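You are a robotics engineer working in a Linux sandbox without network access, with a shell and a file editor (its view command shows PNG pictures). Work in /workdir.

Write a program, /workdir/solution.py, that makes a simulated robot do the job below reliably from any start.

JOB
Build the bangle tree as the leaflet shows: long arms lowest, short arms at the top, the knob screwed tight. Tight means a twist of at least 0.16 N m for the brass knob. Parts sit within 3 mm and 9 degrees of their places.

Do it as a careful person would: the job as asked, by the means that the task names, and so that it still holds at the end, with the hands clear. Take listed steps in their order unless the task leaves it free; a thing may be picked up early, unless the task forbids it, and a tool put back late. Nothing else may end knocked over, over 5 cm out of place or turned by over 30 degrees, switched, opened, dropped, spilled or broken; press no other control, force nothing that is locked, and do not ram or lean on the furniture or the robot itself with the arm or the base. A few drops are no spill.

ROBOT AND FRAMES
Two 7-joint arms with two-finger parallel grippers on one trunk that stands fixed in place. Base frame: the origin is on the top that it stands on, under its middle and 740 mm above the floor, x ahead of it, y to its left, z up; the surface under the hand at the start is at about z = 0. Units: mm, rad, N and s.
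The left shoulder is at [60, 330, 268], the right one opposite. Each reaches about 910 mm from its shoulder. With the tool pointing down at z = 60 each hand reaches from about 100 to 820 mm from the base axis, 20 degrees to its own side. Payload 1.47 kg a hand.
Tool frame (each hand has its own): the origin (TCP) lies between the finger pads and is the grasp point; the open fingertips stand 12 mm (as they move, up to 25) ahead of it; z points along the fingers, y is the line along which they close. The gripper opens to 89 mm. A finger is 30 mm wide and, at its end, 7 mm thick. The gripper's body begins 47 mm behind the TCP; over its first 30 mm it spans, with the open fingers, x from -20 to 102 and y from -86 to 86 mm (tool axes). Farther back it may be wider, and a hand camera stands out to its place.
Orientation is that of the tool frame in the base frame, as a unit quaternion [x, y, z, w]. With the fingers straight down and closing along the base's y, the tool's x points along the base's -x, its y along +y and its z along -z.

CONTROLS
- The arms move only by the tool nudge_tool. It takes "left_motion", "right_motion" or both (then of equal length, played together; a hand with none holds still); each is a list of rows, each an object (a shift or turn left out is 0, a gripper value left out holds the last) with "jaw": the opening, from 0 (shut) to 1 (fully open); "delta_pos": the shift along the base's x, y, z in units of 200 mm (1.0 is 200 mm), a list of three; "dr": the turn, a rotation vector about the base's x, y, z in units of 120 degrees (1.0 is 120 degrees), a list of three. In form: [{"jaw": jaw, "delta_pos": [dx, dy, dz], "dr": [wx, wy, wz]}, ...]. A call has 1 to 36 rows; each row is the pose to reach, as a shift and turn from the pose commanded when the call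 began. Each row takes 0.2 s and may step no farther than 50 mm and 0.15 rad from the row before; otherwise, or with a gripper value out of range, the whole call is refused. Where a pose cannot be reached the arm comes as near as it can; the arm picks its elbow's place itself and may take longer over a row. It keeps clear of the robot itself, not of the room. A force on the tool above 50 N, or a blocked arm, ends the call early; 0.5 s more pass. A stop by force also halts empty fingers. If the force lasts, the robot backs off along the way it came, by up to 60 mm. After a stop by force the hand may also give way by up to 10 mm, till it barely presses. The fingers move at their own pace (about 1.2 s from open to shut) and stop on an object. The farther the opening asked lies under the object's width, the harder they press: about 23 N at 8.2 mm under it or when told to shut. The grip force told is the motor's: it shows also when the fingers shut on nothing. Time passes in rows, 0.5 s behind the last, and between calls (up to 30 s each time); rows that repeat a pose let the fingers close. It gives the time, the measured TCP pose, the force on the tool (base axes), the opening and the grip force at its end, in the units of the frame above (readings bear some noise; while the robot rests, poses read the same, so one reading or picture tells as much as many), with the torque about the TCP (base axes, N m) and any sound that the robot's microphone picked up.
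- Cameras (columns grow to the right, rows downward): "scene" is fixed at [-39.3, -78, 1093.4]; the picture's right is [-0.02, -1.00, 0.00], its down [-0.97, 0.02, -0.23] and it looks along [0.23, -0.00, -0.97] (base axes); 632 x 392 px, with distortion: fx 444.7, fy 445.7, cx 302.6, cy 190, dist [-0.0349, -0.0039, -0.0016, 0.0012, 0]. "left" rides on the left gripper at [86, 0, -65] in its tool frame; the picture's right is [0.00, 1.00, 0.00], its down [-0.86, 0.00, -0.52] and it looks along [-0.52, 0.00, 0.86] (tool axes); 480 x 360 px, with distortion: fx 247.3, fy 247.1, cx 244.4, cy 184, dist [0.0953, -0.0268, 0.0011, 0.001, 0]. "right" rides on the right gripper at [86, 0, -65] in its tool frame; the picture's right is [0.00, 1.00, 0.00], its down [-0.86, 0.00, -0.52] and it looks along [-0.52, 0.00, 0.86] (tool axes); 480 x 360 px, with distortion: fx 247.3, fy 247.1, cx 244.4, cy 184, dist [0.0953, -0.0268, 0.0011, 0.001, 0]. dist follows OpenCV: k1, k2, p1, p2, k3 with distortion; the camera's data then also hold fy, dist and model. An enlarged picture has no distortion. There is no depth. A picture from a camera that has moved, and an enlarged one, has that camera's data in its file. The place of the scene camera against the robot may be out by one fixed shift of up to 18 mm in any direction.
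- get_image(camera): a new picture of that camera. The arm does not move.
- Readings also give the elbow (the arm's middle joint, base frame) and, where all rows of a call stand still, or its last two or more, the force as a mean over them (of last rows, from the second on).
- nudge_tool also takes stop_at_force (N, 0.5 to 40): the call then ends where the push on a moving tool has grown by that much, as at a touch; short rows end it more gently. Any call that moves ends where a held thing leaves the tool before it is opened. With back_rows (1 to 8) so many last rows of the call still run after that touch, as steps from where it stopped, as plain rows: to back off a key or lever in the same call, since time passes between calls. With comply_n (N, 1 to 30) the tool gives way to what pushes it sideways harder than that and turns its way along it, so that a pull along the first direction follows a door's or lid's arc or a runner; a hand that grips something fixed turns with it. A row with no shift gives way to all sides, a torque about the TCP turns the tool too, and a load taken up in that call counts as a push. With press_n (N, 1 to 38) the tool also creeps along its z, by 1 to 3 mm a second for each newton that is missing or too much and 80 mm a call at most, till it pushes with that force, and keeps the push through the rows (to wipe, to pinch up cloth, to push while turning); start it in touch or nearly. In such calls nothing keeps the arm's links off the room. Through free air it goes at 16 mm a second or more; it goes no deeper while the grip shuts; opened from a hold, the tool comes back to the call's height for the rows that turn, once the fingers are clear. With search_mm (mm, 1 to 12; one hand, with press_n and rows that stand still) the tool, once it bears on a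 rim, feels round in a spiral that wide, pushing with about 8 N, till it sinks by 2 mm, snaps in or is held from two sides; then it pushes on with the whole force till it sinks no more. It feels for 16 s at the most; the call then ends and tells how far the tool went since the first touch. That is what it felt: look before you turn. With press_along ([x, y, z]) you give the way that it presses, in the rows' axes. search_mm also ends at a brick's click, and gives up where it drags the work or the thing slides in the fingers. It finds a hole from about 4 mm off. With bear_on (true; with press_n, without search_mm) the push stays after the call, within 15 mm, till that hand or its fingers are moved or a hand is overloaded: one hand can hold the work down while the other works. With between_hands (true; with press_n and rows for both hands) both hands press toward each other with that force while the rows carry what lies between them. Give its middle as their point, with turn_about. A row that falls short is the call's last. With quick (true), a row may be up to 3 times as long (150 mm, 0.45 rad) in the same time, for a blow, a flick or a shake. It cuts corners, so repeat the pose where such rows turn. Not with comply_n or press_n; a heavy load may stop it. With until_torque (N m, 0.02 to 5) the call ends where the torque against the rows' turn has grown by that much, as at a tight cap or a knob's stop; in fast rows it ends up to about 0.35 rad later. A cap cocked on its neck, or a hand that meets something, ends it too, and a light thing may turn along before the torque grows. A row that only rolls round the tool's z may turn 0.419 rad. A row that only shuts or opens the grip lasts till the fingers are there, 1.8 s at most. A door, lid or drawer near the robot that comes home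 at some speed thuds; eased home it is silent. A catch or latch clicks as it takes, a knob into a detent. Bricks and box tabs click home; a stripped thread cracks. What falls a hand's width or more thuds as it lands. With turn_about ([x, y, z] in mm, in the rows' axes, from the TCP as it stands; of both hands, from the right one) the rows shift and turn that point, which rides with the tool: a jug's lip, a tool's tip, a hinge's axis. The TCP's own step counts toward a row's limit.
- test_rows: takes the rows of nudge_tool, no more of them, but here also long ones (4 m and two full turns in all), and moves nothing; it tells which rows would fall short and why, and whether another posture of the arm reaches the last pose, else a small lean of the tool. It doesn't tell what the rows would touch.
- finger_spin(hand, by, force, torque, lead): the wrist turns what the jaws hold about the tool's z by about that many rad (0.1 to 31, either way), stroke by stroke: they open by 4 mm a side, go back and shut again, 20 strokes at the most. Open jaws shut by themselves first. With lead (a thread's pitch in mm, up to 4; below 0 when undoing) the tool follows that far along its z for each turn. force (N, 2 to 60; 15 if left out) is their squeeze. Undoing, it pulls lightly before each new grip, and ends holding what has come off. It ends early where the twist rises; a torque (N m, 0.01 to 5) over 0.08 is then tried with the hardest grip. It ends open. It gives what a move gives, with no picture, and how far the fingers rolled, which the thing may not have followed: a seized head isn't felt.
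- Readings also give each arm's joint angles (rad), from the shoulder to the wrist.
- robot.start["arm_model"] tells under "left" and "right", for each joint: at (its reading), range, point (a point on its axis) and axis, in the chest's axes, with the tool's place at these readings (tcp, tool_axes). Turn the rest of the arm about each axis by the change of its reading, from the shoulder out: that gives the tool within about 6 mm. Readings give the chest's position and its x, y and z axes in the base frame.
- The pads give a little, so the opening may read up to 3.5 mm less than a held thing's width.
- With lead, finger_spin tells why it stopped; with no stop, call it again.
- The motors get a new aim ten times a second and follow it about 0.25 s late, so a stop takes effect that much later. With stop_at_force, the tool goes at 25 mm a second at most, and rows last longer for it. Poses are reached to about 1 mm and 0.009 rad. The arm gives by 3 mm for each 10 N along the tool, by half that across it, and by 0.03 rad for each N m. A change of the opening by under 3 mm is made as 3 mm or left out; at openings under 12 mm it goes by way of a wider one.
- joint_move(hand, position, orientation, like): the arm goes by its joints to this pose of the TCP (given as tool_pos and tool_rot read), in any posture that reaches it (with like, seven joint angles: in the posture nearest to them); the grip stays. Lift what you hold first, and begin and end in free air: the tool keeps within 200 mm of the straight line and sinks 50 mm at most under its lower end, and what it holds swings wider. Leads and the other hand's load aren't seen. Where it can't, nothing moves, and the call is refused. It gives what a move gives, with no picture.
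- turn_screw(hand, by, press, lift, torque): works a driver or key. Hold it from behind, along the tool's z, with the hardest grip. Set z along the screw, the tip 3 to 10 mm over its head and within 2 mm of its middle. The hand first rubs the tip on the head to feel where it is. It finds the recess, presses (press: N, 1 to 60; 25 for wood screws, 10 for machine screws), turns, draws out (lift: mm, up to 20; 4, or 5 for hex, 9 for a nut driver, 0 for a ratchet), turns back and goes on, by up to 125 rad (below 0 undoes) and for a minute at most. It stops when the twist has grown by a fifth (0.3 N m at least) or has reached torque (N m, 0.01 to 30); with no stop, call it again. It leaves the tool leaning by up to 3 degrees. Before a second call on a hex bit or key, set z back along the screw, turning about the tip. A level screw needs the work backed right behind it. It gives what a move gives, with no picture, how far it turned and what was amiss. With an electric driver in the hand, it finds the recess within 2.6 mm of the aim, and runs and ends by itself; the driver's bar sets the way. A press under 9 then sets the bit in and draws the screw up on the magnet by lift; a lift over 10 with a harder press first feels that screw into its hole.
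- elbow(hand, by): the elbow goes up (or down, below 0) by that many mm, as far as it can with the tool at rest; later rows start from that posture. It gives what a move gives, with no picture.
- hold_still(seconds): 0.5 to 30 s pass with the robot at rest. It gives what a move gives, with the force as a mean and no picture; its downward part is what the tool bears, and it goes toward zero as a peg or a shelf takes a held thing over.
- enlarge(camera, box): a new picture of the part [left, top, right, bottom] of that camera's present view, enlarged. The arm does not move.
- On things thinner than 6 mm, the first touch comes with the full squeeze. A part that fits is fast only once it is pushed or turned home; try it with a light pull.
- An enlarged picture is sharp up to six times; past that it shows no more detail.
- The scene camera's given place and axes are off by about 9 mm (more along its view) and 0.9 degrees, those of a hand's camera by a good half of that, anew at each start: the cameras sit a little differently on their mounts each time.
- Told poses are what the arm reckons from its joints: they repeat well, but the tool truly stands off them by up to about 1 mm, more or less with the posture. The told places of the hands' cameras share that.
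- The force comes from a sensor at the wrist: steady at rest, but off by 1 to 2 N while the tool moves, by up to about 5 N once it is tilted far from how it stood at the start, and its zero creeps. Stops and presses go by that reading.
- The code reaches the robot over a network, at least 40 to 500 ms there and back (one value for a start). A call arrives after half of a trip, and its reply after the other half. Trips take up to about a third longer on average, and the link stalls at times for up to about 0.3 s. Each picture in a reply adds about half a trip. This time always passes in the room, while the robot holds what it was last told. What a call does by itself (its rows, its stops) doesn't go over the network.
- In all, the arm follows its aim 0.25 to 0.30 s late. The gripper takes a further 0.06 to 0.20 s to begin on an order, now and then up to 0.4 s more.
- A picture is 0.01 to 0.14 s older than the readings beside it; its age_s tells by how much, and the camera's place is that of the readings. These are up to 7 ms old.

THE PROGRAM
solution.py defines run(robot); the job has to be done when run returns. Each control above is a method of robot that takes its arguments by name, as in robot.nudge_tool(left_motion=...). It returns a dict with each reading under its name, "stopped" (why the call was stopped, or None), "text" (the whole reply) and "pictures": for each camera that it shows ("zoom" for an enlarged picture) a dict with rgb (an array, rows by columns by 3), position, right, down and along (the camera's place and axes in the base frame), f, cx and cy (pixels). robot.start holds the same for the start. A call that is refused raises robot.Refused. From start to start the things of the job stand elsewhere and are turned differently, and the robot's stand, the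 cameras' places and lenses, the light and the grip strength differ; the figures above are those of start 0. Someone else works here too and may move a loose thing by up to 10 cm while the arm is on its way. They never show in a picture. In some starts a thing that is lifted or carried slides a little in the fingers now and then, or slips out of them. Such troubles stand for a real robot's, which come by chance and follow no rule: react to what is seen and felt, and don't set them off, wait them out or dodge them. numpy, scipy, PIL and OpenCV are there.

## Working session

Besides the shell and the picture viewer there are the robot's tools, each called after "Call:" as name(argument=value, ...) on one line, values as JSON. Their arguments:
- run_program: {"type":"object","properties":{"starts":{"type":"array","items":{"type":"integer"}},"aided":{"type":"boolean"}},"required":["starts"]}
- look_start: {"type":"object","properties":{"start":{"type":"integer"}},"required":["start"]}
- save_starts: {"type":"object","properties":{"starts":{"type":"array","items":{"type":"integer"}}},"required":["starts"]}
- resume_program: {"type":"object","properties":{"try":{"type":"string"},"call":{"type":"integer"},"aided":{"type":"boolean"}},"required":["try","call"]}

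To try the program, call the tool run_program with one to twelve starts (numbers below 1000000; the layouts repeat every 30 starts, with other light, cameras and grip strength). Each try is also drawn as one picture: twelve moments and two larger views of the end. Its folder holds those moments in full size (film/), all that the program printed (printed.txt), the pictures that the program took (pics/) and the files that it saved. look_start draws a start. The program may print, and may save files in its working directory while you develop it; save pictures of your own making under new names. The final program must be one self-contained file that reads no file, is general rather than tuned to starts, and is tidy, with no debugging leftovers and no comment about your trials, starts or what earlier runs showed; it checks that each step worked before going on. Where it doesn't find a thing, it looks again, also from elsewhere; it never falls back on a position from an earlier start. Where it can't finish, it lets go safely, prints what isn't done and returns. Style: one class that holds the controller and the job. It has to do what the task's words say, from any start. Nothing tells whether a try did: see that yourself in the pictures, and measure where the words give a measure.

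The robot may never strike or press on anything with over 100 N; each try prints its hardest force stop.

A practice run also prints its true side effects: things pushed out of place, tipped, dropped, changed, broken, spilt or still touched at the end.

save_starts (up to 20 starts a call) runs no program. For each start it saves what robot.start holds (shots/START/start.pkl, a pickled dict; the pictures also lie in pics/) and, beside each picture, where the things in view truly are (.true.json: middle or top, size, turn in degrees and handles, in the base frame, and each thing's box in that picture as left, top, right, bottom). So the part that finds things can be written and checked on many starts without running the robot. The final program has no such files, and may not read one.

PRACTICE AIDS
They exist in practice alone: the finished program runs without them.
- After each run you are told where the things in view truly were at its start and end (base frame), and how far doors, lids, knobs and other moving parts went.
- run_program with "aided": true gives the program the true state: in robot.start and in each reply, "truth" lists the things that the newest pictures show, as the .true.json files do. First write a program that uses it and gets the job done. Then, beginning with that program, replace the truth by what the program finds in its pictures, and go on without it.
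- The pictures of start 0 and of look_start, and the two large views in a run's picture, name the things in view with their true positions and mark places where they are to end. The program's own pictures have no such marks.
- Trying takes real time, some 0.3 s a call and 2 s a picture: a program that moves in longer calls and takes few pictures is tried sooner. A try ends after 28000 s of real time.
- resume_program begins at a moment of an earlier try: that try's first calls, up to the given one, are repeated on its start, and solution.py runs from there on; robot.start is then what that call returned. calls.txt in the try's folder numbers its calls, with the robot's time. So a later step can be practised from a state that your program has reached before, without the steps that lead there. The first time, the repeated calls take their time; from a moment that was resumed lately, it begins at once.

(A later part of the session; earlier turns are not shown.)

View /workdir/pics/a.png

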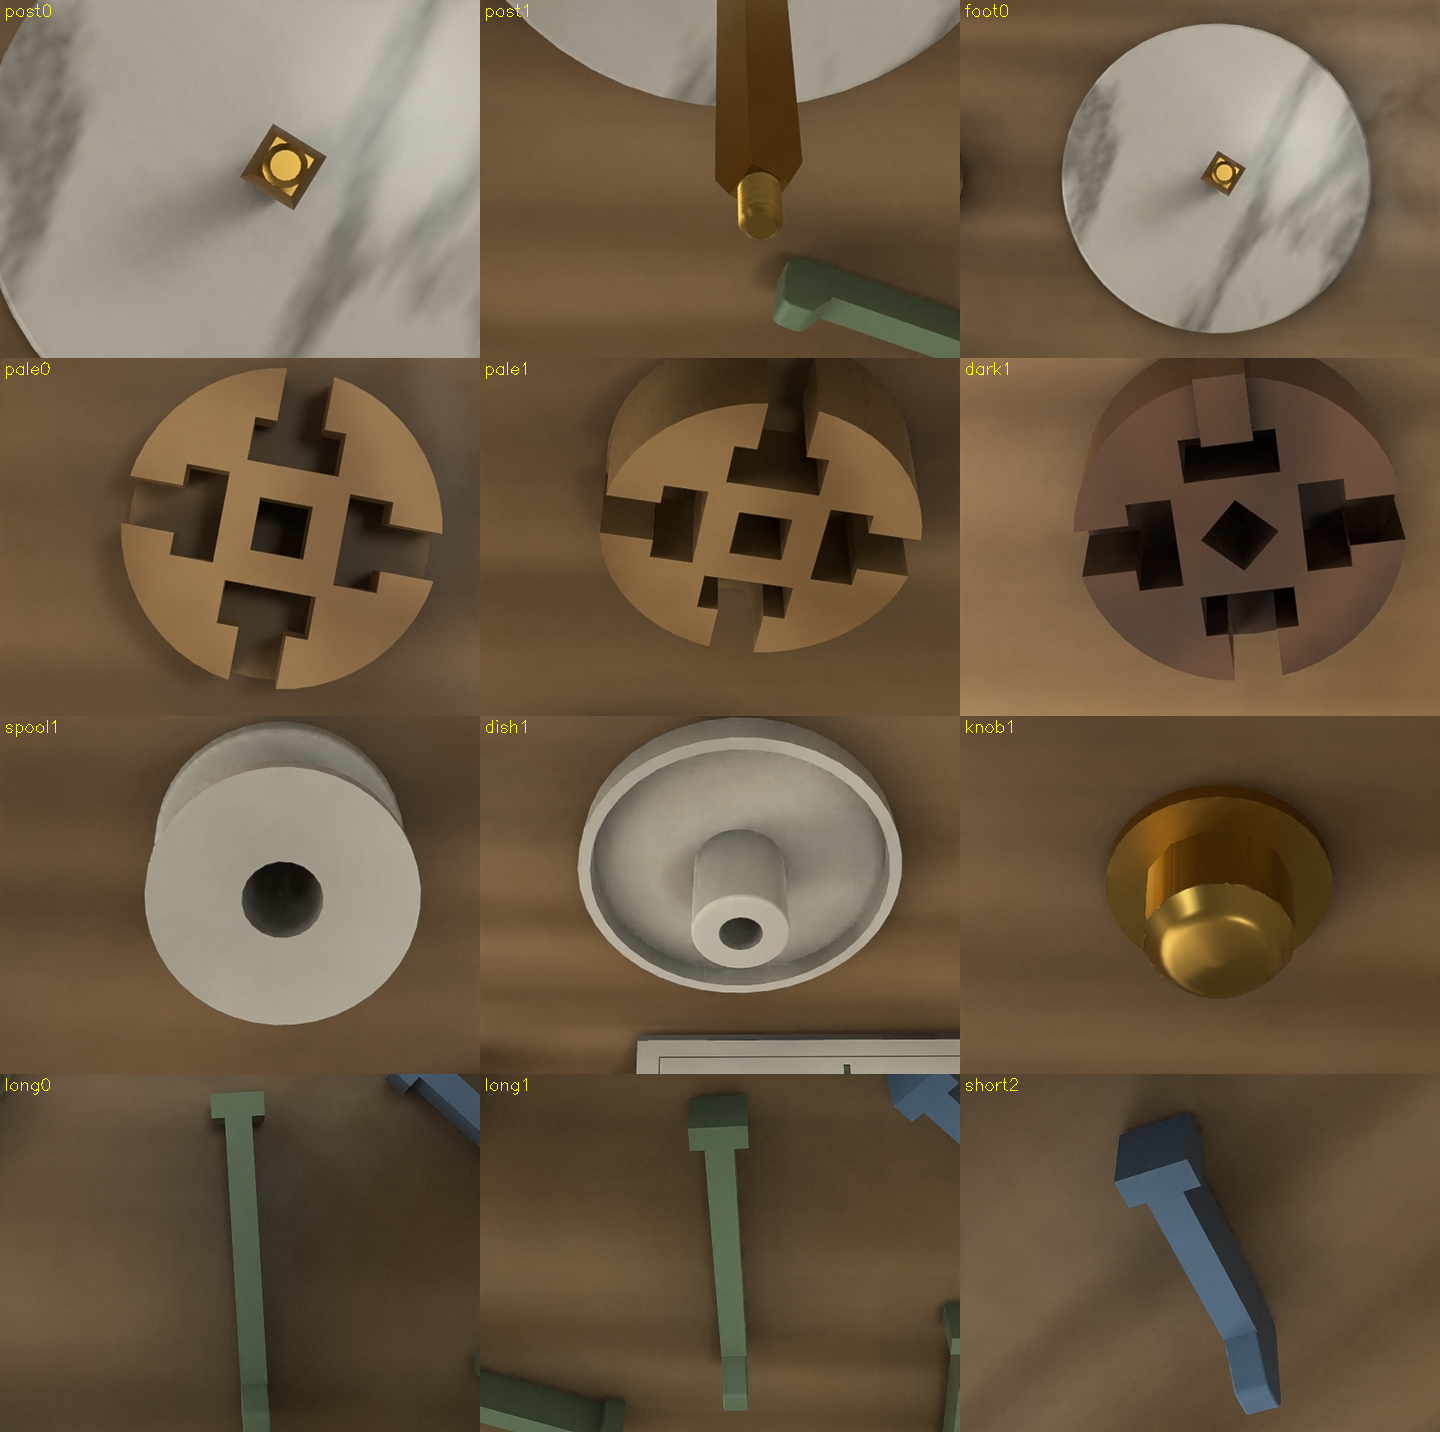

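View /workdir/pics/b.png

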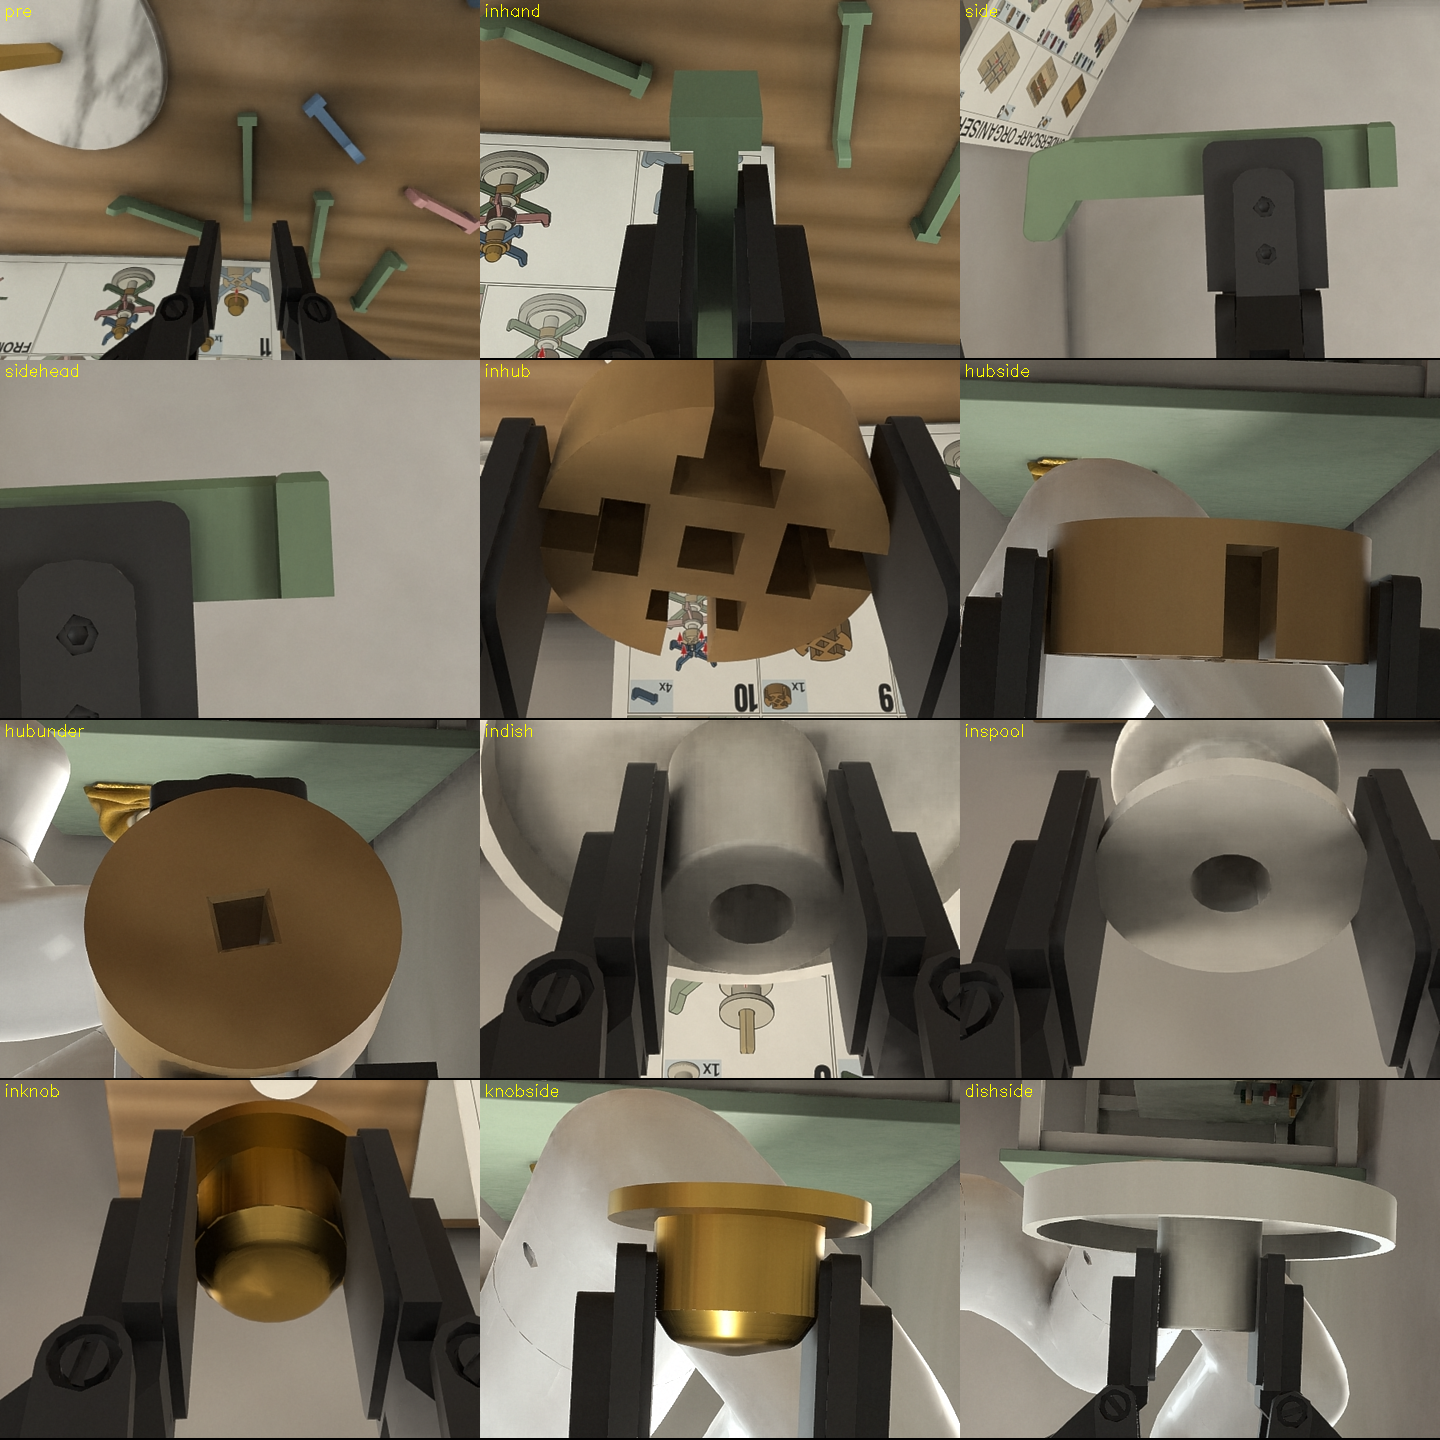

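View /workdir/pics/lay0.png

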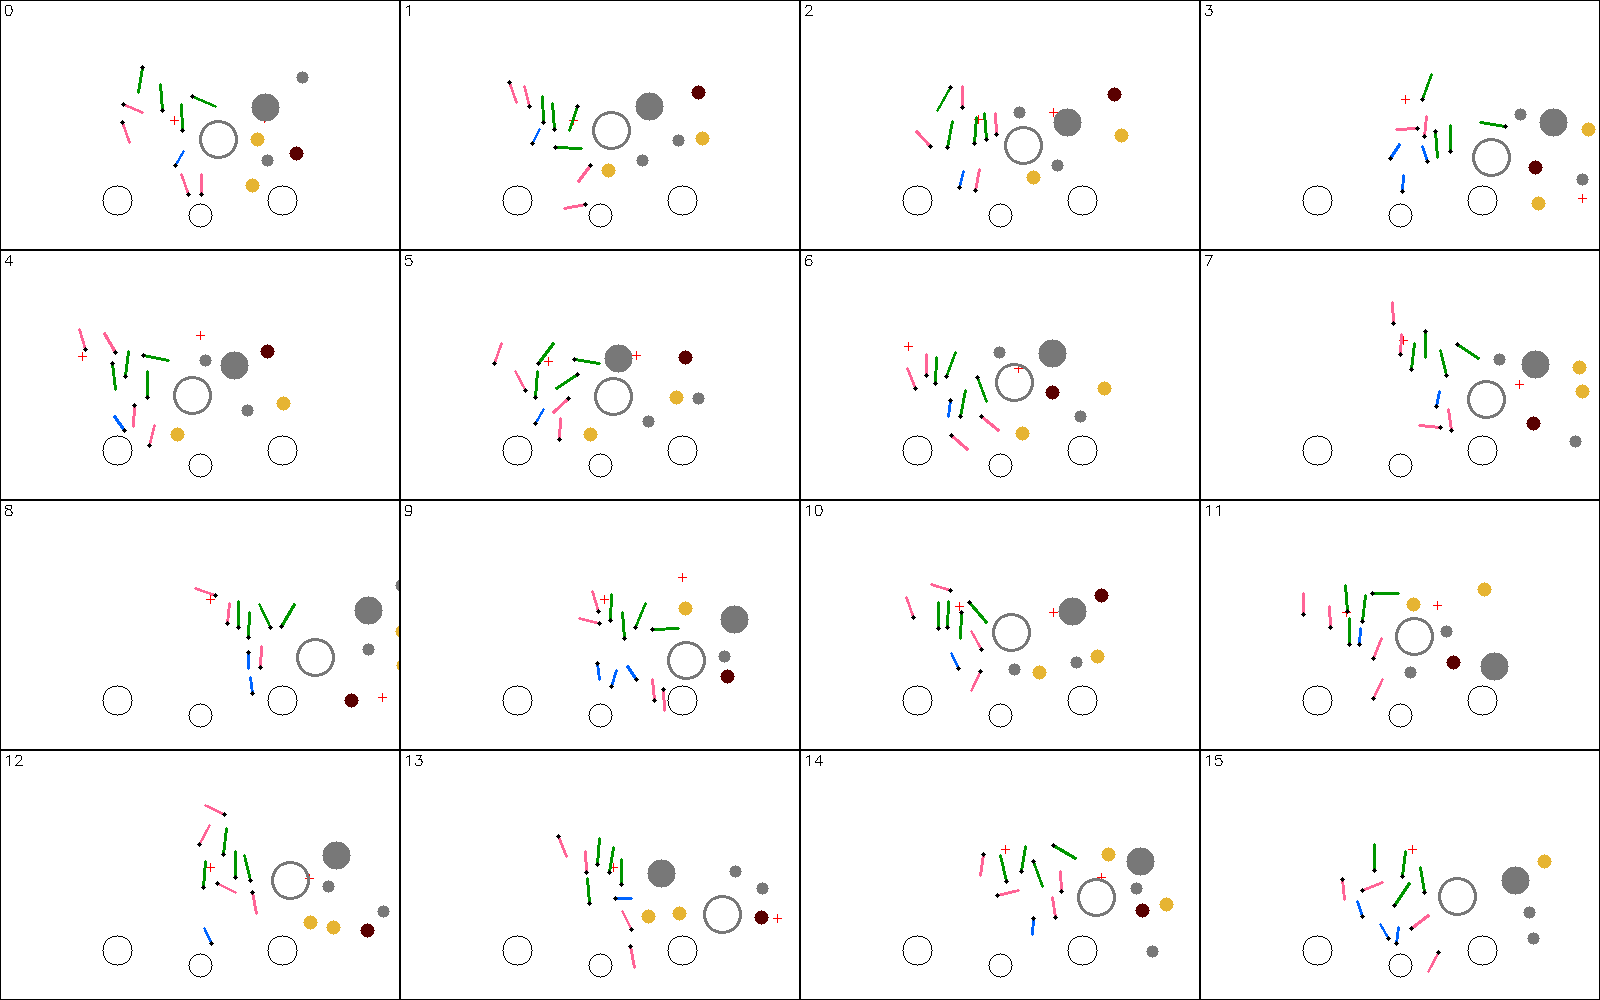

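View /workdir/pics/lay1.png

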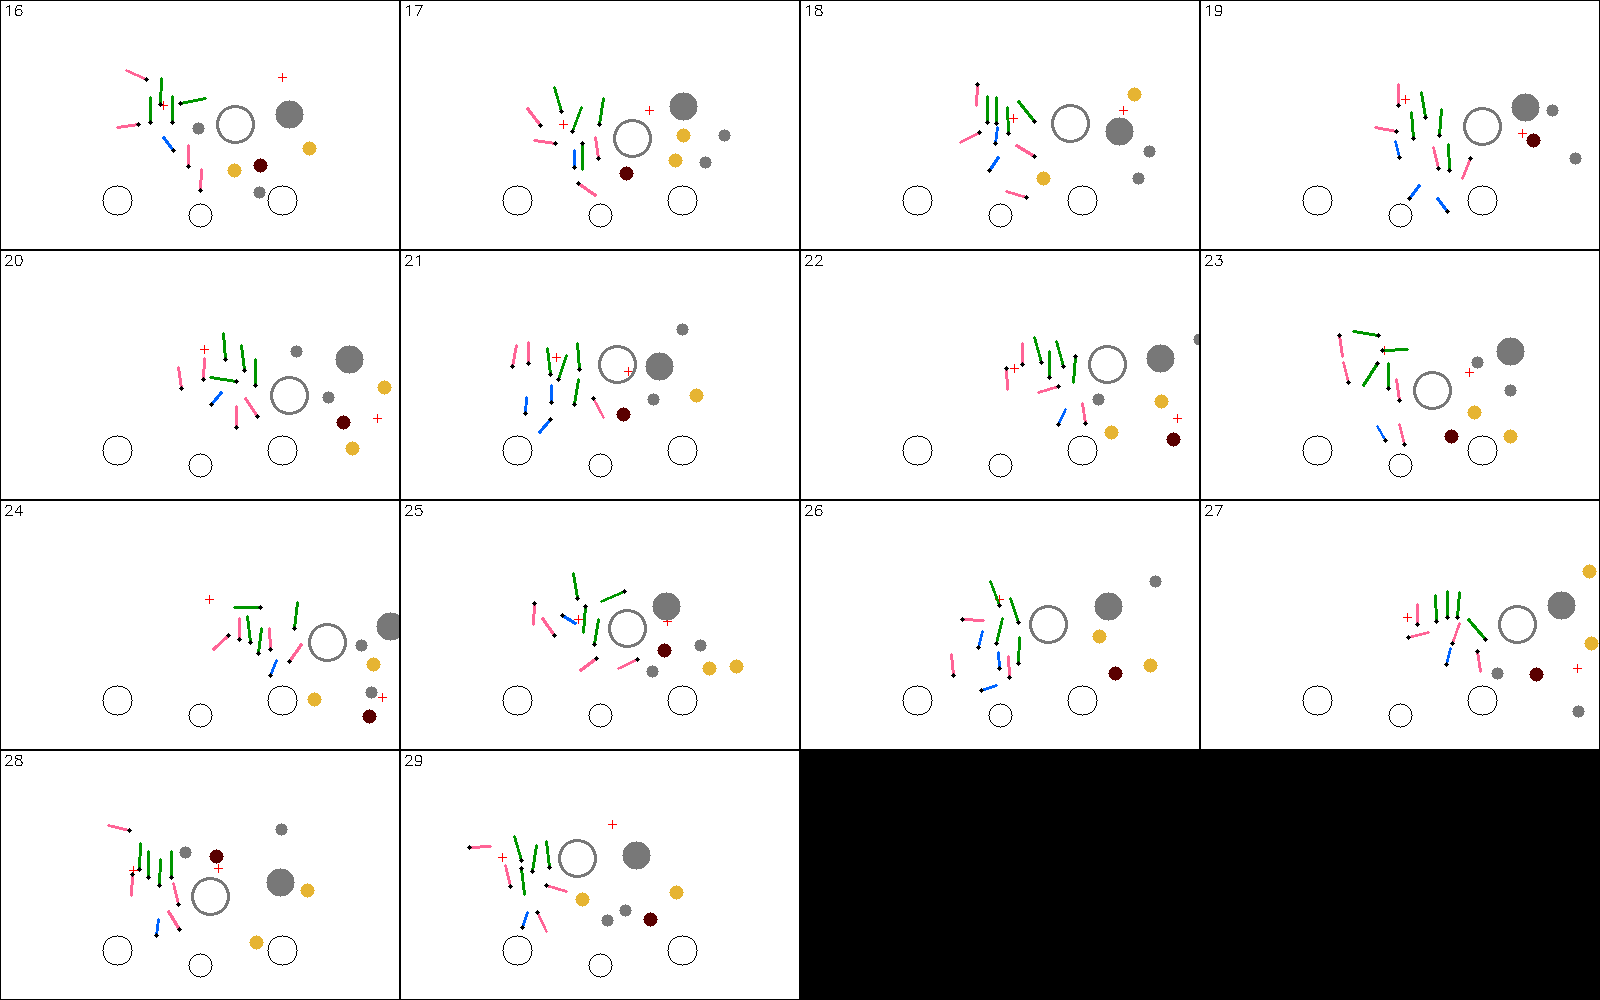

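```bash
cd /workdir && python3 -c "
import pickle,cv2,numpy as np
ims=[]
for s in (4,9,12):
    V=pickle.load(open(f'runs/010_start{s}/views.pkl','rb'))
    for i in (0,1,2,7):
        ims.append(V[i][1]['rgb'][:358,:480,::-1])
cv2.imwrite('pics/a.png',np.vstack([np.hstack(ims[i:i+4]) for i in range(0,12,4)]))
h,p,o=V[0]
print({k:(v if k!='rgb' else v.shape) for k,v in p.items()})
print(o['text'])
d=pickle.load(open('shots/0/start.pkl','rb'))
print(d['arm_model'])
"; ls runs/010_start4/pics; head -c 1500 runs/010_start4/calls.txt
```

```text
{'position': array([ 324.5, -595.3,  480.3]), 'right': array([0.839 , 0.5441, 0.0089]), 'down': array([ 0.5372, -0.8308,  0.1459]), 'along': array([ 0.0867, -0.1176, -0.9893]), 'f': 255.9, 'cx': 244.5, 'cy': 183.2, 'age_s': 0.043, 'rgb': (358, 480, 3)}
time_s: 11.9
left_tool_pos: [99.8, 649.7, 400.0]
left_tool_rot: [0.866, -0.5, -0.001, 0.001]
left_contact_force: [0.0, 0.1, -0.1]
left_mean force: [0.05, 0.05, 0.04]
left_moment: [-0.02, 0.01, 0.0]
left_opening: 88.9
left_finger_force: 0.0
left_joint angles: [-0.103, -0.866, -0.728, 1.96, -0.555, 1.855, -1.847]
left_elbow: [-140.0, 343.9, 488.2]
right_tool_pos: [355.3, -640.9, 386.3]
right_tool_rot: [0.468, 0.861, 0.099, -0.171]
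right_contact_force: [-0.2, -0.4, -0.1]
right_mean force: [-0.09, -0.57, -0.13]
right_moment: [0.07, -0.02, -0.04]
right_opening: 88.9
right_finger_force: 0.1
right_joint angles: [-3.061, -0.682, 1.569, 1.229, 0.59, 2.218, 2.812]
right_elbow: [248.2, -368.1, 496.0]
chest position: [0.0, 0.0, 268.0]
chest axes: [[1.0, 0.0, 0.0], [0.0, 1.0, 0.0], [0.0, 0.0, 1.0]]
{'left': {'at': [0.76306, -0.30159, -0.1206, 2.02964, -0.0356, 1.41215, -2.48744], 'range': [[-3.05433, 3.05433], [-2.02458, 2.05949], [-3.05433, 3.05433], [-0.05236, 3.15905], [-3.05433, 3.05433], [-1.65806, 3.10669], [-3.05433, 3.05433]], 'point': [[60.0, 330.0, 0.0], [60.0, 330.0, 0.0], [-2.9, 390.1, 279.8], [37.4, 360.3, 295.3], [317.4, 149.4, 317.5], [317.4, 149.4, 317.5], [377.6, 103.2, 220.4]], 'axis': [[0.0, 0.0, -1.0], [0.6911, 0.7228, 0.0], [0.2146, -0.2052, -0.9549], [0.6031, 0.7969, -0.0357], [-0.7839, 0.6003, 0.1586], [0.608, 0.794, -0.0005], [0.0008, 0.0, 1.0]], 'slides': [False, False, False, False, False, False, False], 'tcp': [377.5, 103.2, 70.6], 'tool_axes': [[-1.0, -0.0007, 0.0008], [-0.0007, 1.0, 0.0], [-0.0008, 0.0, -1.0]]}, 'right': {'at': [1.30114, -0.74979, -0.71332, 2.13401, -0.46286, 1.61478, -2.42828], 'range': [[-3.05433, 3.05433], [-2.02458, 2.05949], [-3.05433, 3.05433], [-0.05236, 3.15905], [-3.05433, 3.05433], [-1.65806, 3.10669], [-3.05433, 3.05433]], 'point': [[60.0, -330.0, 0.0], [60.0, -330.0, 0.0], [6.8, -522.5, 214.5], [47.7, -503.6, 241.5], [326.5, -307.6, 326.2], [326.5, -307.6, 326.2], [384.0, -257.8, 229.3]], 'axis': [[0.0, 0.0, 1.0], [-0.9639, 0.2664, 0.0], [-0.1815, -0.6568, 0.7319], [-0.6014, 0.663, 0.4459], [0.7548, 0.6544, 0.045], [-0.6551, 0.7556, -0.0002], [0.0009, 0.0005, -1.0]], 'slides': [False, False, False, False, False, False, False], 'tcp': [384.1, -257.7, 79.5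], 'tool_axes': [[-1.0, -0.001, -0.0009], [-0.001, 1.0, 0.0005], [0.0009, 0.0005, -1.0]]}}
000_left.json
000_left.png
000_right.json
000_right.png
000_scene.json
000_scene.png
010_zoom.json
010_zoom.png
014_zoom.json
014_zoom.png
018_zoom.json
018_zoom.png
021_zoom.json
021_zoom.png
022_zoom.json
022_zoom.png
023_zoom.json
023_zoom.png
028_scene.json
028_scene.png
033_zoom.json
033_zoom.png
037_zoom.json
037_zoom.png
040_zoom.json
040_zoom.png
1 1.6 s nudge_tool
2 3.0 s nudge_tool
3 5.5 s nudge_tool
4 8.8 s nudge_tool
5 12.4 s nudge_tool
6 14.9 s nudge_tool
7 16.4 s hold_still
8 16.8 s enlarge
9 20.0 s nudge_tool
10 21.4 s hold_still
11 21.8 s enlarge
12 24.9 s nudge_tool
13 26.2 s hold_still
14 26.6 s enlarge
15 28.5 s nudge_tool
16 29.9 s hold_still
17 30.2 s enlarge
18 30.8 s enlarge
19 31.4 s enlarge
20 34.2 s nudge_tool
21 37.6 s nudge_tool
22 38.0 s get_image
23 40.9 s nudge_tool
24 43.4 s nudge_tool
25 44.8 s hold_still
26 45.2 s enlarge
27 47.8 s nudge_tool
28 49.2 s hold_still
29 49.6 s enlarge
30 52.3 s nudge_tool
31 53.6 s hold_still
32 54.0 s enlarge
```

View /workdir/pics/a.png

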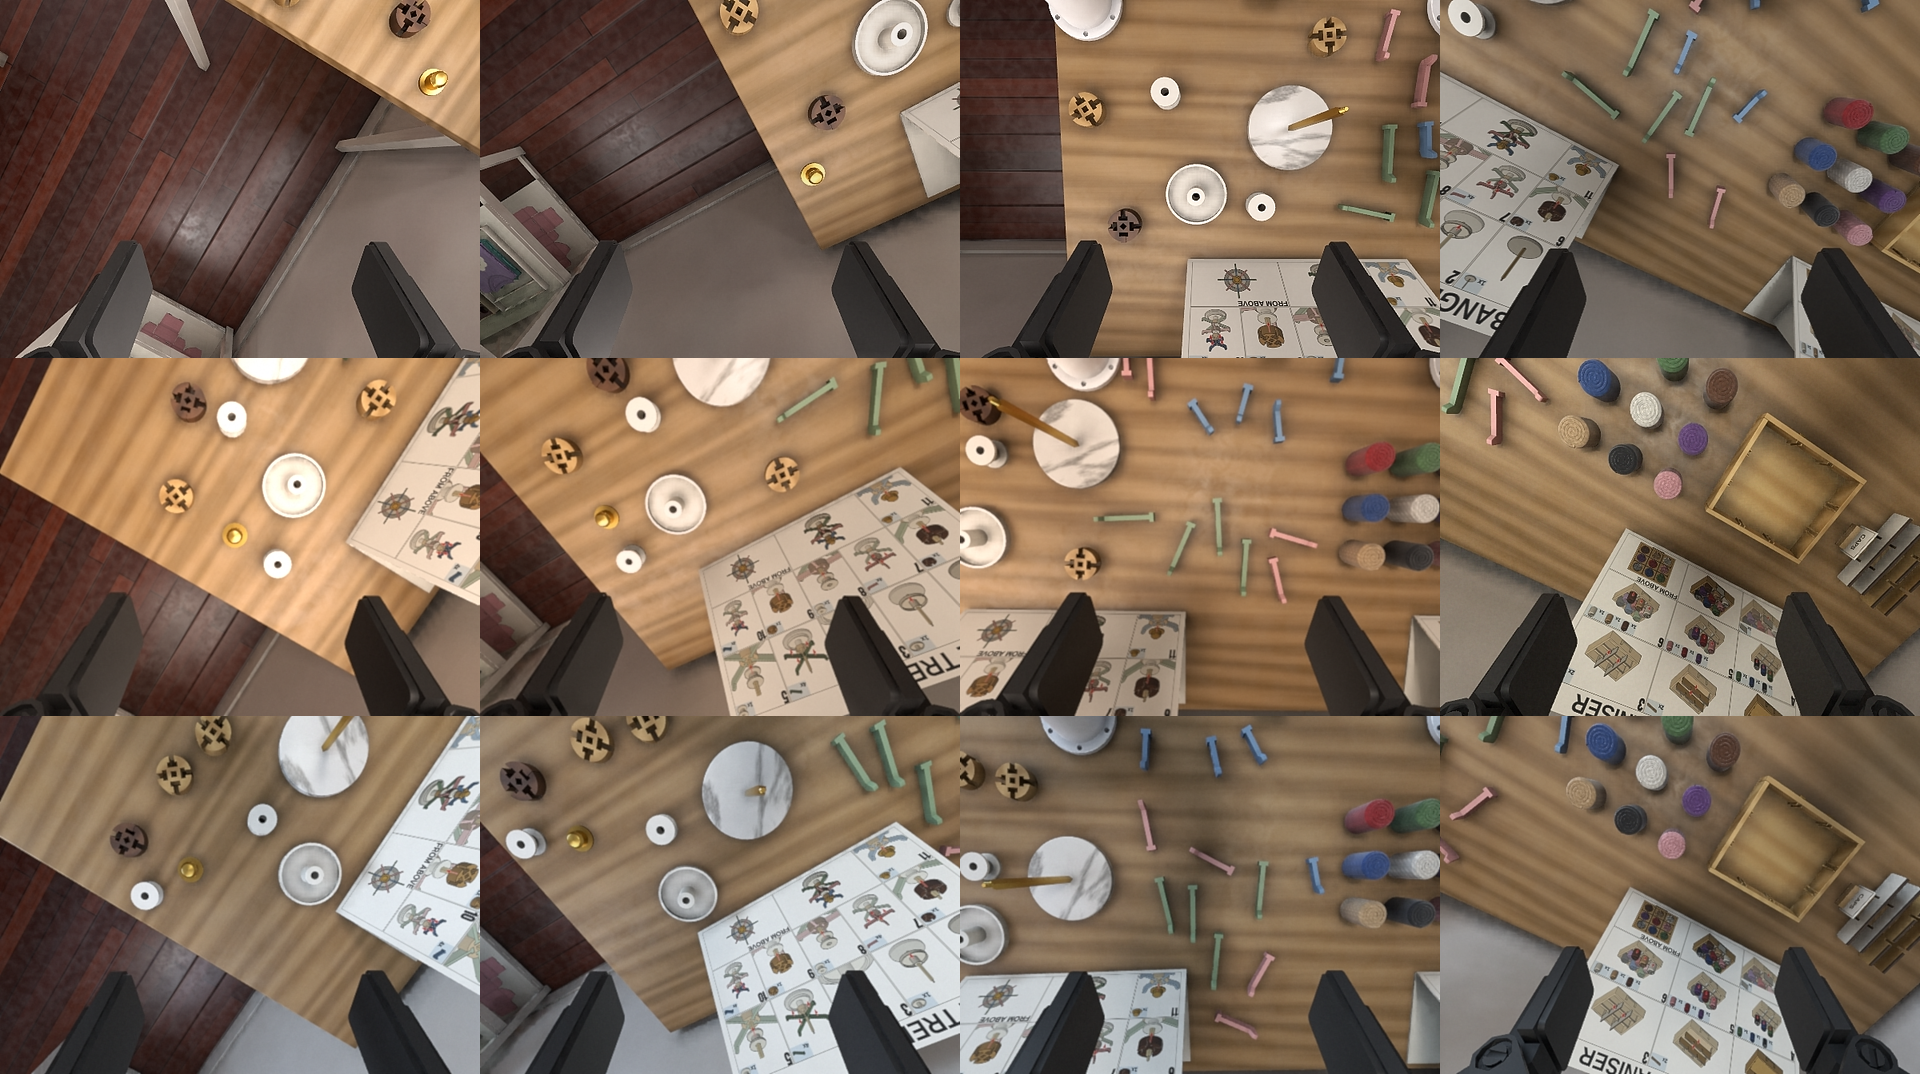

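```bash
mkdir -p /workdir/dev/src && cd /workdir && cat > dev/src/a_geometry.py <<'EOF'
"""Builds the bangle tree: dish, three hubs with four arms each, two spools and the knob.

Poses are 4 x 4 matrices in the base frame (mm). Parts are found by colour, then measured by
laying edge models of them over enlarged pictures from the hand cameras.
"""
from itertools import product
from types import SimpleNamespace as Record

import cv2
import numpy as np
from numpy.linalg import inv, norm
from scipy.optimize import least_squares
from scipy.spatial import ConvexHull
from scipy.spatial.transform import Rotation

UP = np.array([0.0, 0.0, 1.0])


# ------------------------------------------------------------------ poses

def pose(place=(0, 0, 0), yaw=0.0, pitch=0.0, roll=0.0):
    """A pose from a place and turns in degrees about z, then the new y, then the new x."""
    result = np.eye(4)
    result[:3, :3] = Rotation.from_euler("ZYX", [yaw, pitch, roll], degrees=True).as_matrix()
    result[:3, 3] = place
    return result


def from_vector(vector):
    """A pose from a shift and a rotation vector."""
    result = np.eye(4)
    result[:3, :3] = cv2.Rodrigues(np.array(vector[3:], float))[0]
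    result[:3, 3] = vector[:3]
    return result


def to_vector(frame):
    return np.r_[frame[:3, 3], Rotation.from_matrix(frame[:3, :3]).as_rotvec()]


def carry(frame, points):
    return np.asarray(points, float) @ frame[:3, :3].T + frame[:3, 3]


def shifted(frame, shift):
    result = frame.copy()
    result[:3, 3] += shift
    return result


def heading(vector):
    return np.degrees(np.arctan2(vector[1], vector[0]))


def wrap(angle, period=360.0):
    return (angle + period / 2) % period - period / 2


EOF
cat > dev/src/b_shapes.py <<'EOF'
# ------------------------------------------------------------------ shapes

def box(xs, ys, zs):
    return np.array(list(product(xs, ys, zs)), float)


def ring(radius, z, count=24, start=0.0, end=360.0):
    angles = np.radians(np.linspace(start, end, count + 1))
    return np.c_[radius * np.cos(angles), radius * np.sin(angles), np.full(count + 1, float(z))]


def drum(radius, low, high):
    return np.r_[ring(radius, low), ring(radius, high)]


def square(half, z):
    return np.array([[half, half, z], [-half, half, z], [-half, -half, z], [half, -half, z], [half, half, z]])


def faces(corners):
    """The planes (outward normal, offset) that bound the convex body with these corners."""
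    return np.unique(ConvexHull(corners).equations.round(6), axis=0)


def shape(lines, bodies, tubes=(), spacing=1.2):
    """An edge model: polylines, convex bodies that hide them, and tubes (radius, low, high) for outlines."""
    points, tangents = [], []
    for line in lines:
        line = np.array(line, float)
        for a, b in zip(line[:-1], line[1:]):
            count = max(1, round(norm(b - a) / spacing))
            points += [a + (b - a) * (i + 0.5) / count for i in range(count)]
            tangents += [(b - a) / norm(b - a)] * count
    return Record(points=np.array(points), tangents=np.array(tangents), tubes=tubes, spacing=spacing,
                  bodies=[faces(body) for body in bodies], corners=np.vstack(bodies))


def arm_shape(length, head=7.3, half=8.0, bar=4.0, top=17.0, foot=1.5, knee=15.0, hook_x=8.0, hook_z=27.5,
              tip_x=0.0, tip_z=26.0, toe_x=2.5, toe_z=4.5):
    """An arm along x with its head at the low end and its hook up."""
    a, b, e = -length / 2, -length / 2 + head, length / 2
    lines = [[(a, -half, top), (a, half, top)], [(a, -half, foot), (a, half, foot)],
             [(e - knee, -bar, top), (e - knee, bar, top)], [(e - toe_x, -bar, toe_z), (e - toe_x, bar, toe_z)]]
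    for side in (-1, 1):
        w, n = side * half, side * bar
        lines += [[(a, w, z), (b, w, z), (b, n, z), (e - knee, n, z)] for z in (foot, top)]
        lines += [[(x, w, foot), (x, w, top)] for x in (a, b)]
        lines += [[(e - knee, n, top), (e - hook_x, n, hook_z)], [(e - hook_x + 2, n, 28.5), (e - 2, n, 28.5)],
                  [(e - tip_x, n, tip_z), (e - toe_x, n, toe_z), (e - knee, n, foot)]]
    hook = [(e - x, y, z) for y in (-bar, bar) for x, z in
            ((knee, foot), (knee, top), (hook_x, hook_z), (2, 28.5), (tip_x, tip_z), (toe_x, toe_z))]
    return shape(lines, [box((a, b), (-half, half), (foot, top)), box((a, e - knee), (-bar, bar), (foot, top)),
                         np.array(hook)])


def hub_shape(hole_turn, rim=29.0, top=22.0, hole=4.8, inner=11.2, outer=19.0, half=8.3, neck=4.3):
    """A hub with T-slots along x and y and a square hole."""
    lip, gap = np.sqrt(rim ** 2 - neck ** 2), np.degrees(np.arcsin(neck / rim))
    side = [(lip, neck, top), (outer, neck, top), (outer, half, top), (inner, half, top)]
    slot = side + [(x, -y, z) for x, y, z in side[::-1]]
    lines = [carry(pose(yaw=hole_turn), square(hole, top)), ring(rim, 0, 96)]
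    for turn in range(0, 360, 90):
        lines += [carry(pose(yaw=turn), slot), ring(rim, top, 30, turn + gap, turn + 90 - gap)]
    return shape(lines, [drum(rim, 0, top)], [(rim, 0, top)])


def spool_shape(rim=24.0, top=32.0, flange=5.0, waist=14.0, hole=7.2):
    lines = [ring(rim, z, 96) for z in (0, flange, top - flange, top)] + [ring(hole, top, 48)]
    tubes = [(rim, 0, flange), (rim, top - flange, top), (waist, flange, top - flange)]
    return shape(lines, [drum(*tube) for tube in tubes], tubes)


def dish_shape(rim=56.0, inside=51.5, edge=14.0, boss=15.0, top=40.0, hole=7.2):
    lines = [ring(rim, 0, 128), ring(rim, edge, 128), ring(inside, edge, 128), ring(boss, top, 64), ring(hole, top, 48)]
    tubes = [(rim, 0, edge), (boss, edge, top)]
    return shape(lines, [drum(*tube) for tube in tubes], tubes, spacing=2.0)


def knob_shape(rim=23.0, flange=4.0, body=14.7, shoulder=21.0, crown=11.0, top=27.0):
    lines = [ring(rim, 0, 96), ring(rim, flange, 96), ring(body, flange, 64), ring(body, shoulder, 64)]
    tubes = [(rim, 0, flange), (body, flange, shoulder)]
    return shape(lines, [drum(*tubes[0]), np.r_[drum(*tubes[1]), ring(crown, top)]], tubes)


def post_shape(low=16.0, half=4.5, shoulder=180.0, stud=3.0, stud_low=186.0, stud_high=195.0, tip=2.2, top=196.0):
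    """The square post with its threaded stud, from the height `low` up."""
    lines = [[corner, corner + UP * (shoulder - low)] for corner in square(half, low)[:4]]
    lines += [square(half, shoulder), ring(tip, top, 12)]
    bodies = [np.r_[square(half, low), square(half, shoulder), square(stud, stud_low - 1)], drum(stud, shoulder, stud_high)]
    return shape(lines, bodies, [(stud, stud_low, stud_high)])


def foot_shape(rim=75.0, top=16.0, **post):
    post = post_shape(**post)
    disc = shape([ring(rim, top, 160), ring(rim, 0, 160)], [drum(rim, 0, top)], spacing=3.0)
    return Record(points=np.r_[disc.points, post.points], tangents=np.r_[disc.tangents, post.tangents],
                  tubes=post.tubes, spacing=post.spacing, bodies=disc.bodies + post.bodies,
                  corners=np.r_[disc.corners, post.corners])


EOF
cat > dev/src/c_fit.py <<'EOF'
# ------------------------------------------------------------------ measuring in pictures

def project(view, points):
    """Pixels of base-frame points, and their distance along the view."""
    local = (points - view.frame[:3, 3]) @ view.frame[:3, :3]
    depth = np.maximum(local[..., 2], 1e-3)
    return local[..., :2] / depth[..., None] * view.f + view.centre, depth


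def on_plane(view, pixels, height):
    """Where the rays through these pixels meet the level plane at that height."""
    flat = (np.asarray(pixels, float) - view.centre) / view.f
    rays = np.concatenate([flat, np.ones_like(flat[..., :1])], -1) @ view.frame[:3, :3].T
    eye = view.frame[:3, 3]
    return eye + rays * ((height - eye[2]) / np.minimum(rays[..., 2:], -1e-3))


def lookup(image, pixels):
    pixels = pixels.astype(np.float32)
    return cv2.remap(image, pixels[..., 0], pixels[..., 1], cv2.INTER_LINEAR, borderMode=cv2.BORDER_CONSTANT)


def edge_field(view, blur):
    """Per pixel the colour gradient in doubled-angle form, and its square; with the level of mere grain."""
    if blur not in view.fields:
        smooth = cv2.GaussianBlur(np.log(view.rgb.astype(np.float32) + 12), (0, 0), blur)
        gx, gy = (cv2.Sobel(smooth, -1, dx, 1 - dx, ksize=1) * blur / 2 for dx in (1, 0))
        xx, yy, xy = (gx * gx).sum(2), (gy * gy).sum(2), (gx * gy).sum(2)
        grain = min(5 * np.percentile(xx + yy, 40), 4e-4) + 4e-5
        view.fields[blur] = np.dstack([xx - yy, 2 * xy, xx + yy]), grain
    return view.fields[blur]


def hidden(points, eye, bodies, margin):
    """Which points have one of the convex bodies, grown by margin, between them and the eye."""
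    result = np.zeros(len(points), bool)
    for planes in bodies:
        outside = points @ planes[:, :3].T + planes[:, 3] - margin
        rate = (eye - points) @ planes[:, :3].T
        crossing = -outside / np.where(np.abs(rate) < 1e-9, 1e-9, rate)
        enter = np.where(rate < -1e-9, crossing, 0).max(1)
        leave = np.where(rate >= -1e-9, crossing, 1).min(1)
        result |= np.maximum(enter, 0) < np.minimum(leave, 1)
    return result


def visible_edges(view, model, frame, blockers=(), whole=False):
    """The model's edge points that the view shows (base frame), and their normals in the picture."""
    eye = carry(inv(frame), view.frame[:3, 3])
    points, tangents = [model.points], [model.tangents]
    for radius, low, high in model.tubes:
        if norm(eye[:2]) > radius + 1:
            heights = np.arange(low + model.spacing / 2, high, model.spacing)
            for side in (-1, 1):
                angle = np.arctan2(eye[1], eye[0]) + side * np.arccos(radius / norm(eye[:2]))
                points.append(radius * np.array([np.cos(angle), np.sin(angle), 0]) + heights[:, None] * UP)
                tangents.append(np.tile(UP, (len(heights), 1)))
    points, tangents = np.vstack(points), np.vstack(tangents)
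    keep = ~hidden(points, eye, model.bodies, -0.15)
    points, tangents = carry(frame, points[keep]), tangents[keep] @ frame[:3, :3].T
    pixels, depth = project(view, points)
    along = project(view, points + 0.1 * tangents)[0] - pixels
    length = norm(along, axis=1)
    keep = (length * depth > 0.035 * view.f) & (depth > 20)
    if not whole:
        keep &= ((pixels > 3) & (pixels < np.array(view.rgb.shape[1::-1]) - 4)).all(1)
    for bodies, place in [*view.blockers, *blockers]:
        back = inv(place)
        keep[keep] = ~hidden(carry(back, points[keep]), carry(back, view.frame[:3, 3]), bodies, 0.6)
    return points[keep], along[keep, ::-1] * (1, -1) / length[keep, None]


def doubled(normals):
    return np.c_[normals[:, 0] ** 2 - normals[:, 1] ** 2, 2 * normals[:, 0] * normals[:, 1]]


def search(view, model, frames, reach, axes=((1, 0, 0), (0, 1, 0)), blockers=()):
    """The best of these poses, each also shifted by up to `reach` along two axes, and its score."""
    pixel = project(view, frames[0][:3, 3])[1] / view.f
    step = max(pixel, reach / 12)
    field, grain = edge_field(view, max(0.8, round(0.7 * step / pixel)))
    field = field[..., :2] / (field[..., 2:] + 2 * grain)
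    ticks = np.arange(-int(reach / step), int(reach / step) + 1) * step
    shifts = np.array(list(product(ticks, ticks))) @ np.array(axes, float)
    best = (frames[0], -1.0)
    for frame in frames:
        points, normals = visible_edges(view, model, frame, blockers)
        if len(points) > 10:
            every = len(points) // 150 + 1
            seen = lookup(field, project(view, points[::every] + shifts[:, None])[0])
            scores = np.einsum("spc,pc->s", seen, doubled(normals[::every])) / (seen.shape[1] + 5)
            if scores.max() > best[1]:
                best = (shifted(frame, shifts[scores.argmax()]), scores.max())
    return best


def edge_offsets(view, points, normals, width):
    """For each point the offset in pixels to the likeliest edge along its normal, and a weight for it."""
    field, grain = edge_field(view, 0.8)
    ticks = np.arange(-np.ceil(2.5 * width) - 1, np.ceil(2.5 * width) + 1.5, 0.5)
    seen = lookup(field, project(view, points)[0][:, None] + ticks[:, None] * normals[:, None])
    across = np.einsum("psc,pc->ps", seen[..., :2], doubled(normals))
    across = cv2.GaussianBlur(np.sqrt(np.maximum(across, 0)), (5, 1), 1.0)
    before, here, after = across[:, :-2], across[:, 1:-1], across[:, 2:]
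    is_edge = (here > before) & (here >= after) & (here ** 2 > 0.5 * seen[:, 1:-1, 2])
    offsets = ticks[1:-1] + 0.25 * (after - before) / np.maximum(2 * here - before - after, 1e-9)
    weights = np.where(is_edge, here ** 2 / (here ** 2 + grain) * np.exp(-0.5 * (offsets / width) ** 2), 0)
    pick = np.arange(len(points)), (weights * here ** 0.3).argmax(1)
    return np.where(weights[pick] > 0, offsets[pick], 0), weights[pick]


def fit(views, model, frame, spread, prior=None, blockers=(), width=1.5):
    """Lays the model's edges on those of the pictures, from up to about `width` mm off.

    `spread` gives the standard deviations (mm, rad; the model's axes) about the prior pose. The result
    holds the pose, the share of the edges that was found, their number and the pose's information matrix.
    """
    prior = frame if prior is None else prior
    stiffness = np.diag(1 / np.array(spread, float) ** 2)
    for width in np.geomspace(width, 0.1, 9):
        information, pull, found = np.zeros((6, 6)), np.zeros(6), []
        for view in views:
            points, normals = visible_edges(view, model, frame, blockers)
            if len(points) < 6:
                continue
            pixels, depth = project(view, points)
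            pixel = depth.mean() / view.f
            offsets, weights = edge_offsets(view, points, normals, max(width / pixel, 0.9))
            sight = np.c_[normals, -((pixels - view.centre) * normals).sum(1) / view.f] * (view.f / depth[:, None])
            sight = sight @ view.frame[:3, :3].T @ frame[:3, :3]
            slopes = np.c_[sight, np.cross(carry(inv(frame), points), sight)]
            scale = 0.15 / max(0.3, 0.07 / pixel, 0.3 * width / pixel) ** 2
            information += scale * (slopes.T * weights) @ slopes
            pull += scale * slopes.T @ (weights * offsets)
            found += list((weights > 0.2) & (np.abs(offsets) < max(1.0, 0.2 / pixel)))
        error = to_vector(inv(prior) @ frame)
        frame = frame @ from_vector(np.linalg.solve(information + stiffness, pull - stiffness @ error))
    return Record(frame=frame, share=np.mean(found) if found else 0.0, count=int(np.sum(found)), information=information)


EOF
cat > dev/lib.py <<'EOF'
import glob,pickle,json,sys,time
sys.path.insert(0,'/workdir/dev')
for _f in sorted(glob.glob('/workdir/dev/src/*.py')): exec(compile(open(_f).read(),_f,'exec'))
np.set_printoptions(precision=2,suppress=True,linewidth=170)
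def camT(p):
    T=np.eye(4); M=np.c_[p['right'],p['down'],p['along']]; u,_,v=np.linalg.svd(M); T[:3,:3]=u@v; T[:3,3]=p['position']; return T
def mkview(p,X=np.eye(4)):
    return Record(rgb=p['rgb'],f=p['f'],centre=np.array([p['cx'],p['cy']]),frame=camT(p)@X,told=camT(p),fields={},blockers=[])
def toolT(p,q):
    T=np.eye(4); T[:3,:3]=Rotation.from_quat(q).as_matrix(); T[:3,3]=p; return T
def draw(view,items,k=1,txt=None,blockers=()):
    im=cv2.resize(np.ascontiguousarray(view.rgb[:,:,::-1]),None,fx=k,fy=k,interpolation=cv2.INTER_CUBIC)
    for model,T in items:
        P,N=visible_edges(view,model,T,blockers)
        if not len(P): continue
        uv,z=project(view,P); o,w=edge_offsets(view,P,N,1.0)
        for u,oo,ww in zip(uv,o,w):
            c=(0,255,0) if ww>0.2 and abs(oo)<max(1,0.2*view.f/z.mean()) else (0,0,255)
            cv2.circle(im,tuple(int(round(((x+0.5)*k-0.5)*16)) for x in u),16,c,-1,cv2.LINE_AA,4)
    if txt: cv2.putText(im,txt,(4,16),0,0.5,(0,255,255),1,cv2.LINE_AA)
    return im
def tile(ims,cols,out):
    H=max(i.shape[0] for i in ims); W=max(i.shape[1] for i in ims); T=[]
    for i in ims:
        c=np.zeros((H,W,3),np.uint8); c[:i.shape[0],:i.shape[1]]=i; T.append(c)
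    while len(T)%cols: T.append(np.zeros_like(T[0]))
    cv2.imwrite(out,np.vstack([np.hstack(T[i:i+cols]) for i in range(0,len(T),cols)]))
EOF
sed -n '/^def run/,$p' runs/006_start0/solution.py
```

```text
def run(robot):
    b=B(robot); store={}
    def shot(h,name,X,size):
        g=robot.get_image(camera=h); p=g['pictures'][h]; print(g.keys(),g['text'])
        uv,z=proj(p,X); w=max(40,size/z*p['f']/2); hh=w*0.75
        box=[uv[0]-w,uv[1]-hh,uv[0]+w,uv[1]+hh]
        o=robot.enlarge(camera=h,box=[float(x) for x in box]); q=o['pictures']['zoom']
        o=b.last; store[name]=(p,q,o[h+'_tool_pos'],o[h+'_tool_rot']); save(name,q); print(name,q['f'],o[h+'_tool_pos'])
    o=b.move('left',[300,300,338])
    o=b.move('right',[420,-90,380],Rot.from_euler('y',-5,degrees=True)*DOWN)
    o=b.move('right',[400,-90,400],Rot.from_euler('y',-15,degrees=True)*DOWN)
    robot.get_image(camera='right')
    for i in range(3):
        o=robot.enlarge(camera='right',box=[120+i*80,170,120+i*80+100,245]); save(f'leaf{i}',o['pictures']['zoom'])
    # post
    for k,(yaw,pitch) in enumerate([(0,0),(0,31),(30,55)]):
        p,R=look_pose([303,-72,185],200,yaw,pitch); print(p)
        b.move('right',p,R); shot('right',f'post{k}',[303,-72,180],50)
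        shot('right',f'foot{k}',[303,-72,60],200)
    for n,X,sz in [('pale',[301,-228,22],80),('dark',[248,-384,22],80),('spool',[219,-268,32],80),('dish',[429,-261,20],160),('knob',[410,-435,15],90)]:
        for k,(yaw,pitch) in enumerate([(0,0),(0,40)]):
            p,R=look_pose(X,260,yaw,pitch)
            b.move('right',[*b.pos['right'][:2],max(260,b.pos['right'][2])]) if k==0 and n=='pale' else None
            if k==0 and n=='pale': b.move('right',[p[0],p[1],260],R)
            b.move('right',p,R); shot('right',f'{n}{k}',X,sz)
    b.move('right',[384,-300,340],DOWN)
    for n,X,sz in [('long',[391,71,14],140),('med',[426,267,14],120),('short',[226,81,14],100)]:
        for k,(yaw,pitch) in enumerate([(0,0),(0,40),(-70,45)]):
            p,R=look_pose(X,300,yaw,pitch)
            b.move('left',p,R); shot('left',f'{n}{k}',X,sz)
    pickle.dump(store,open('store.pkl','wb'))
```

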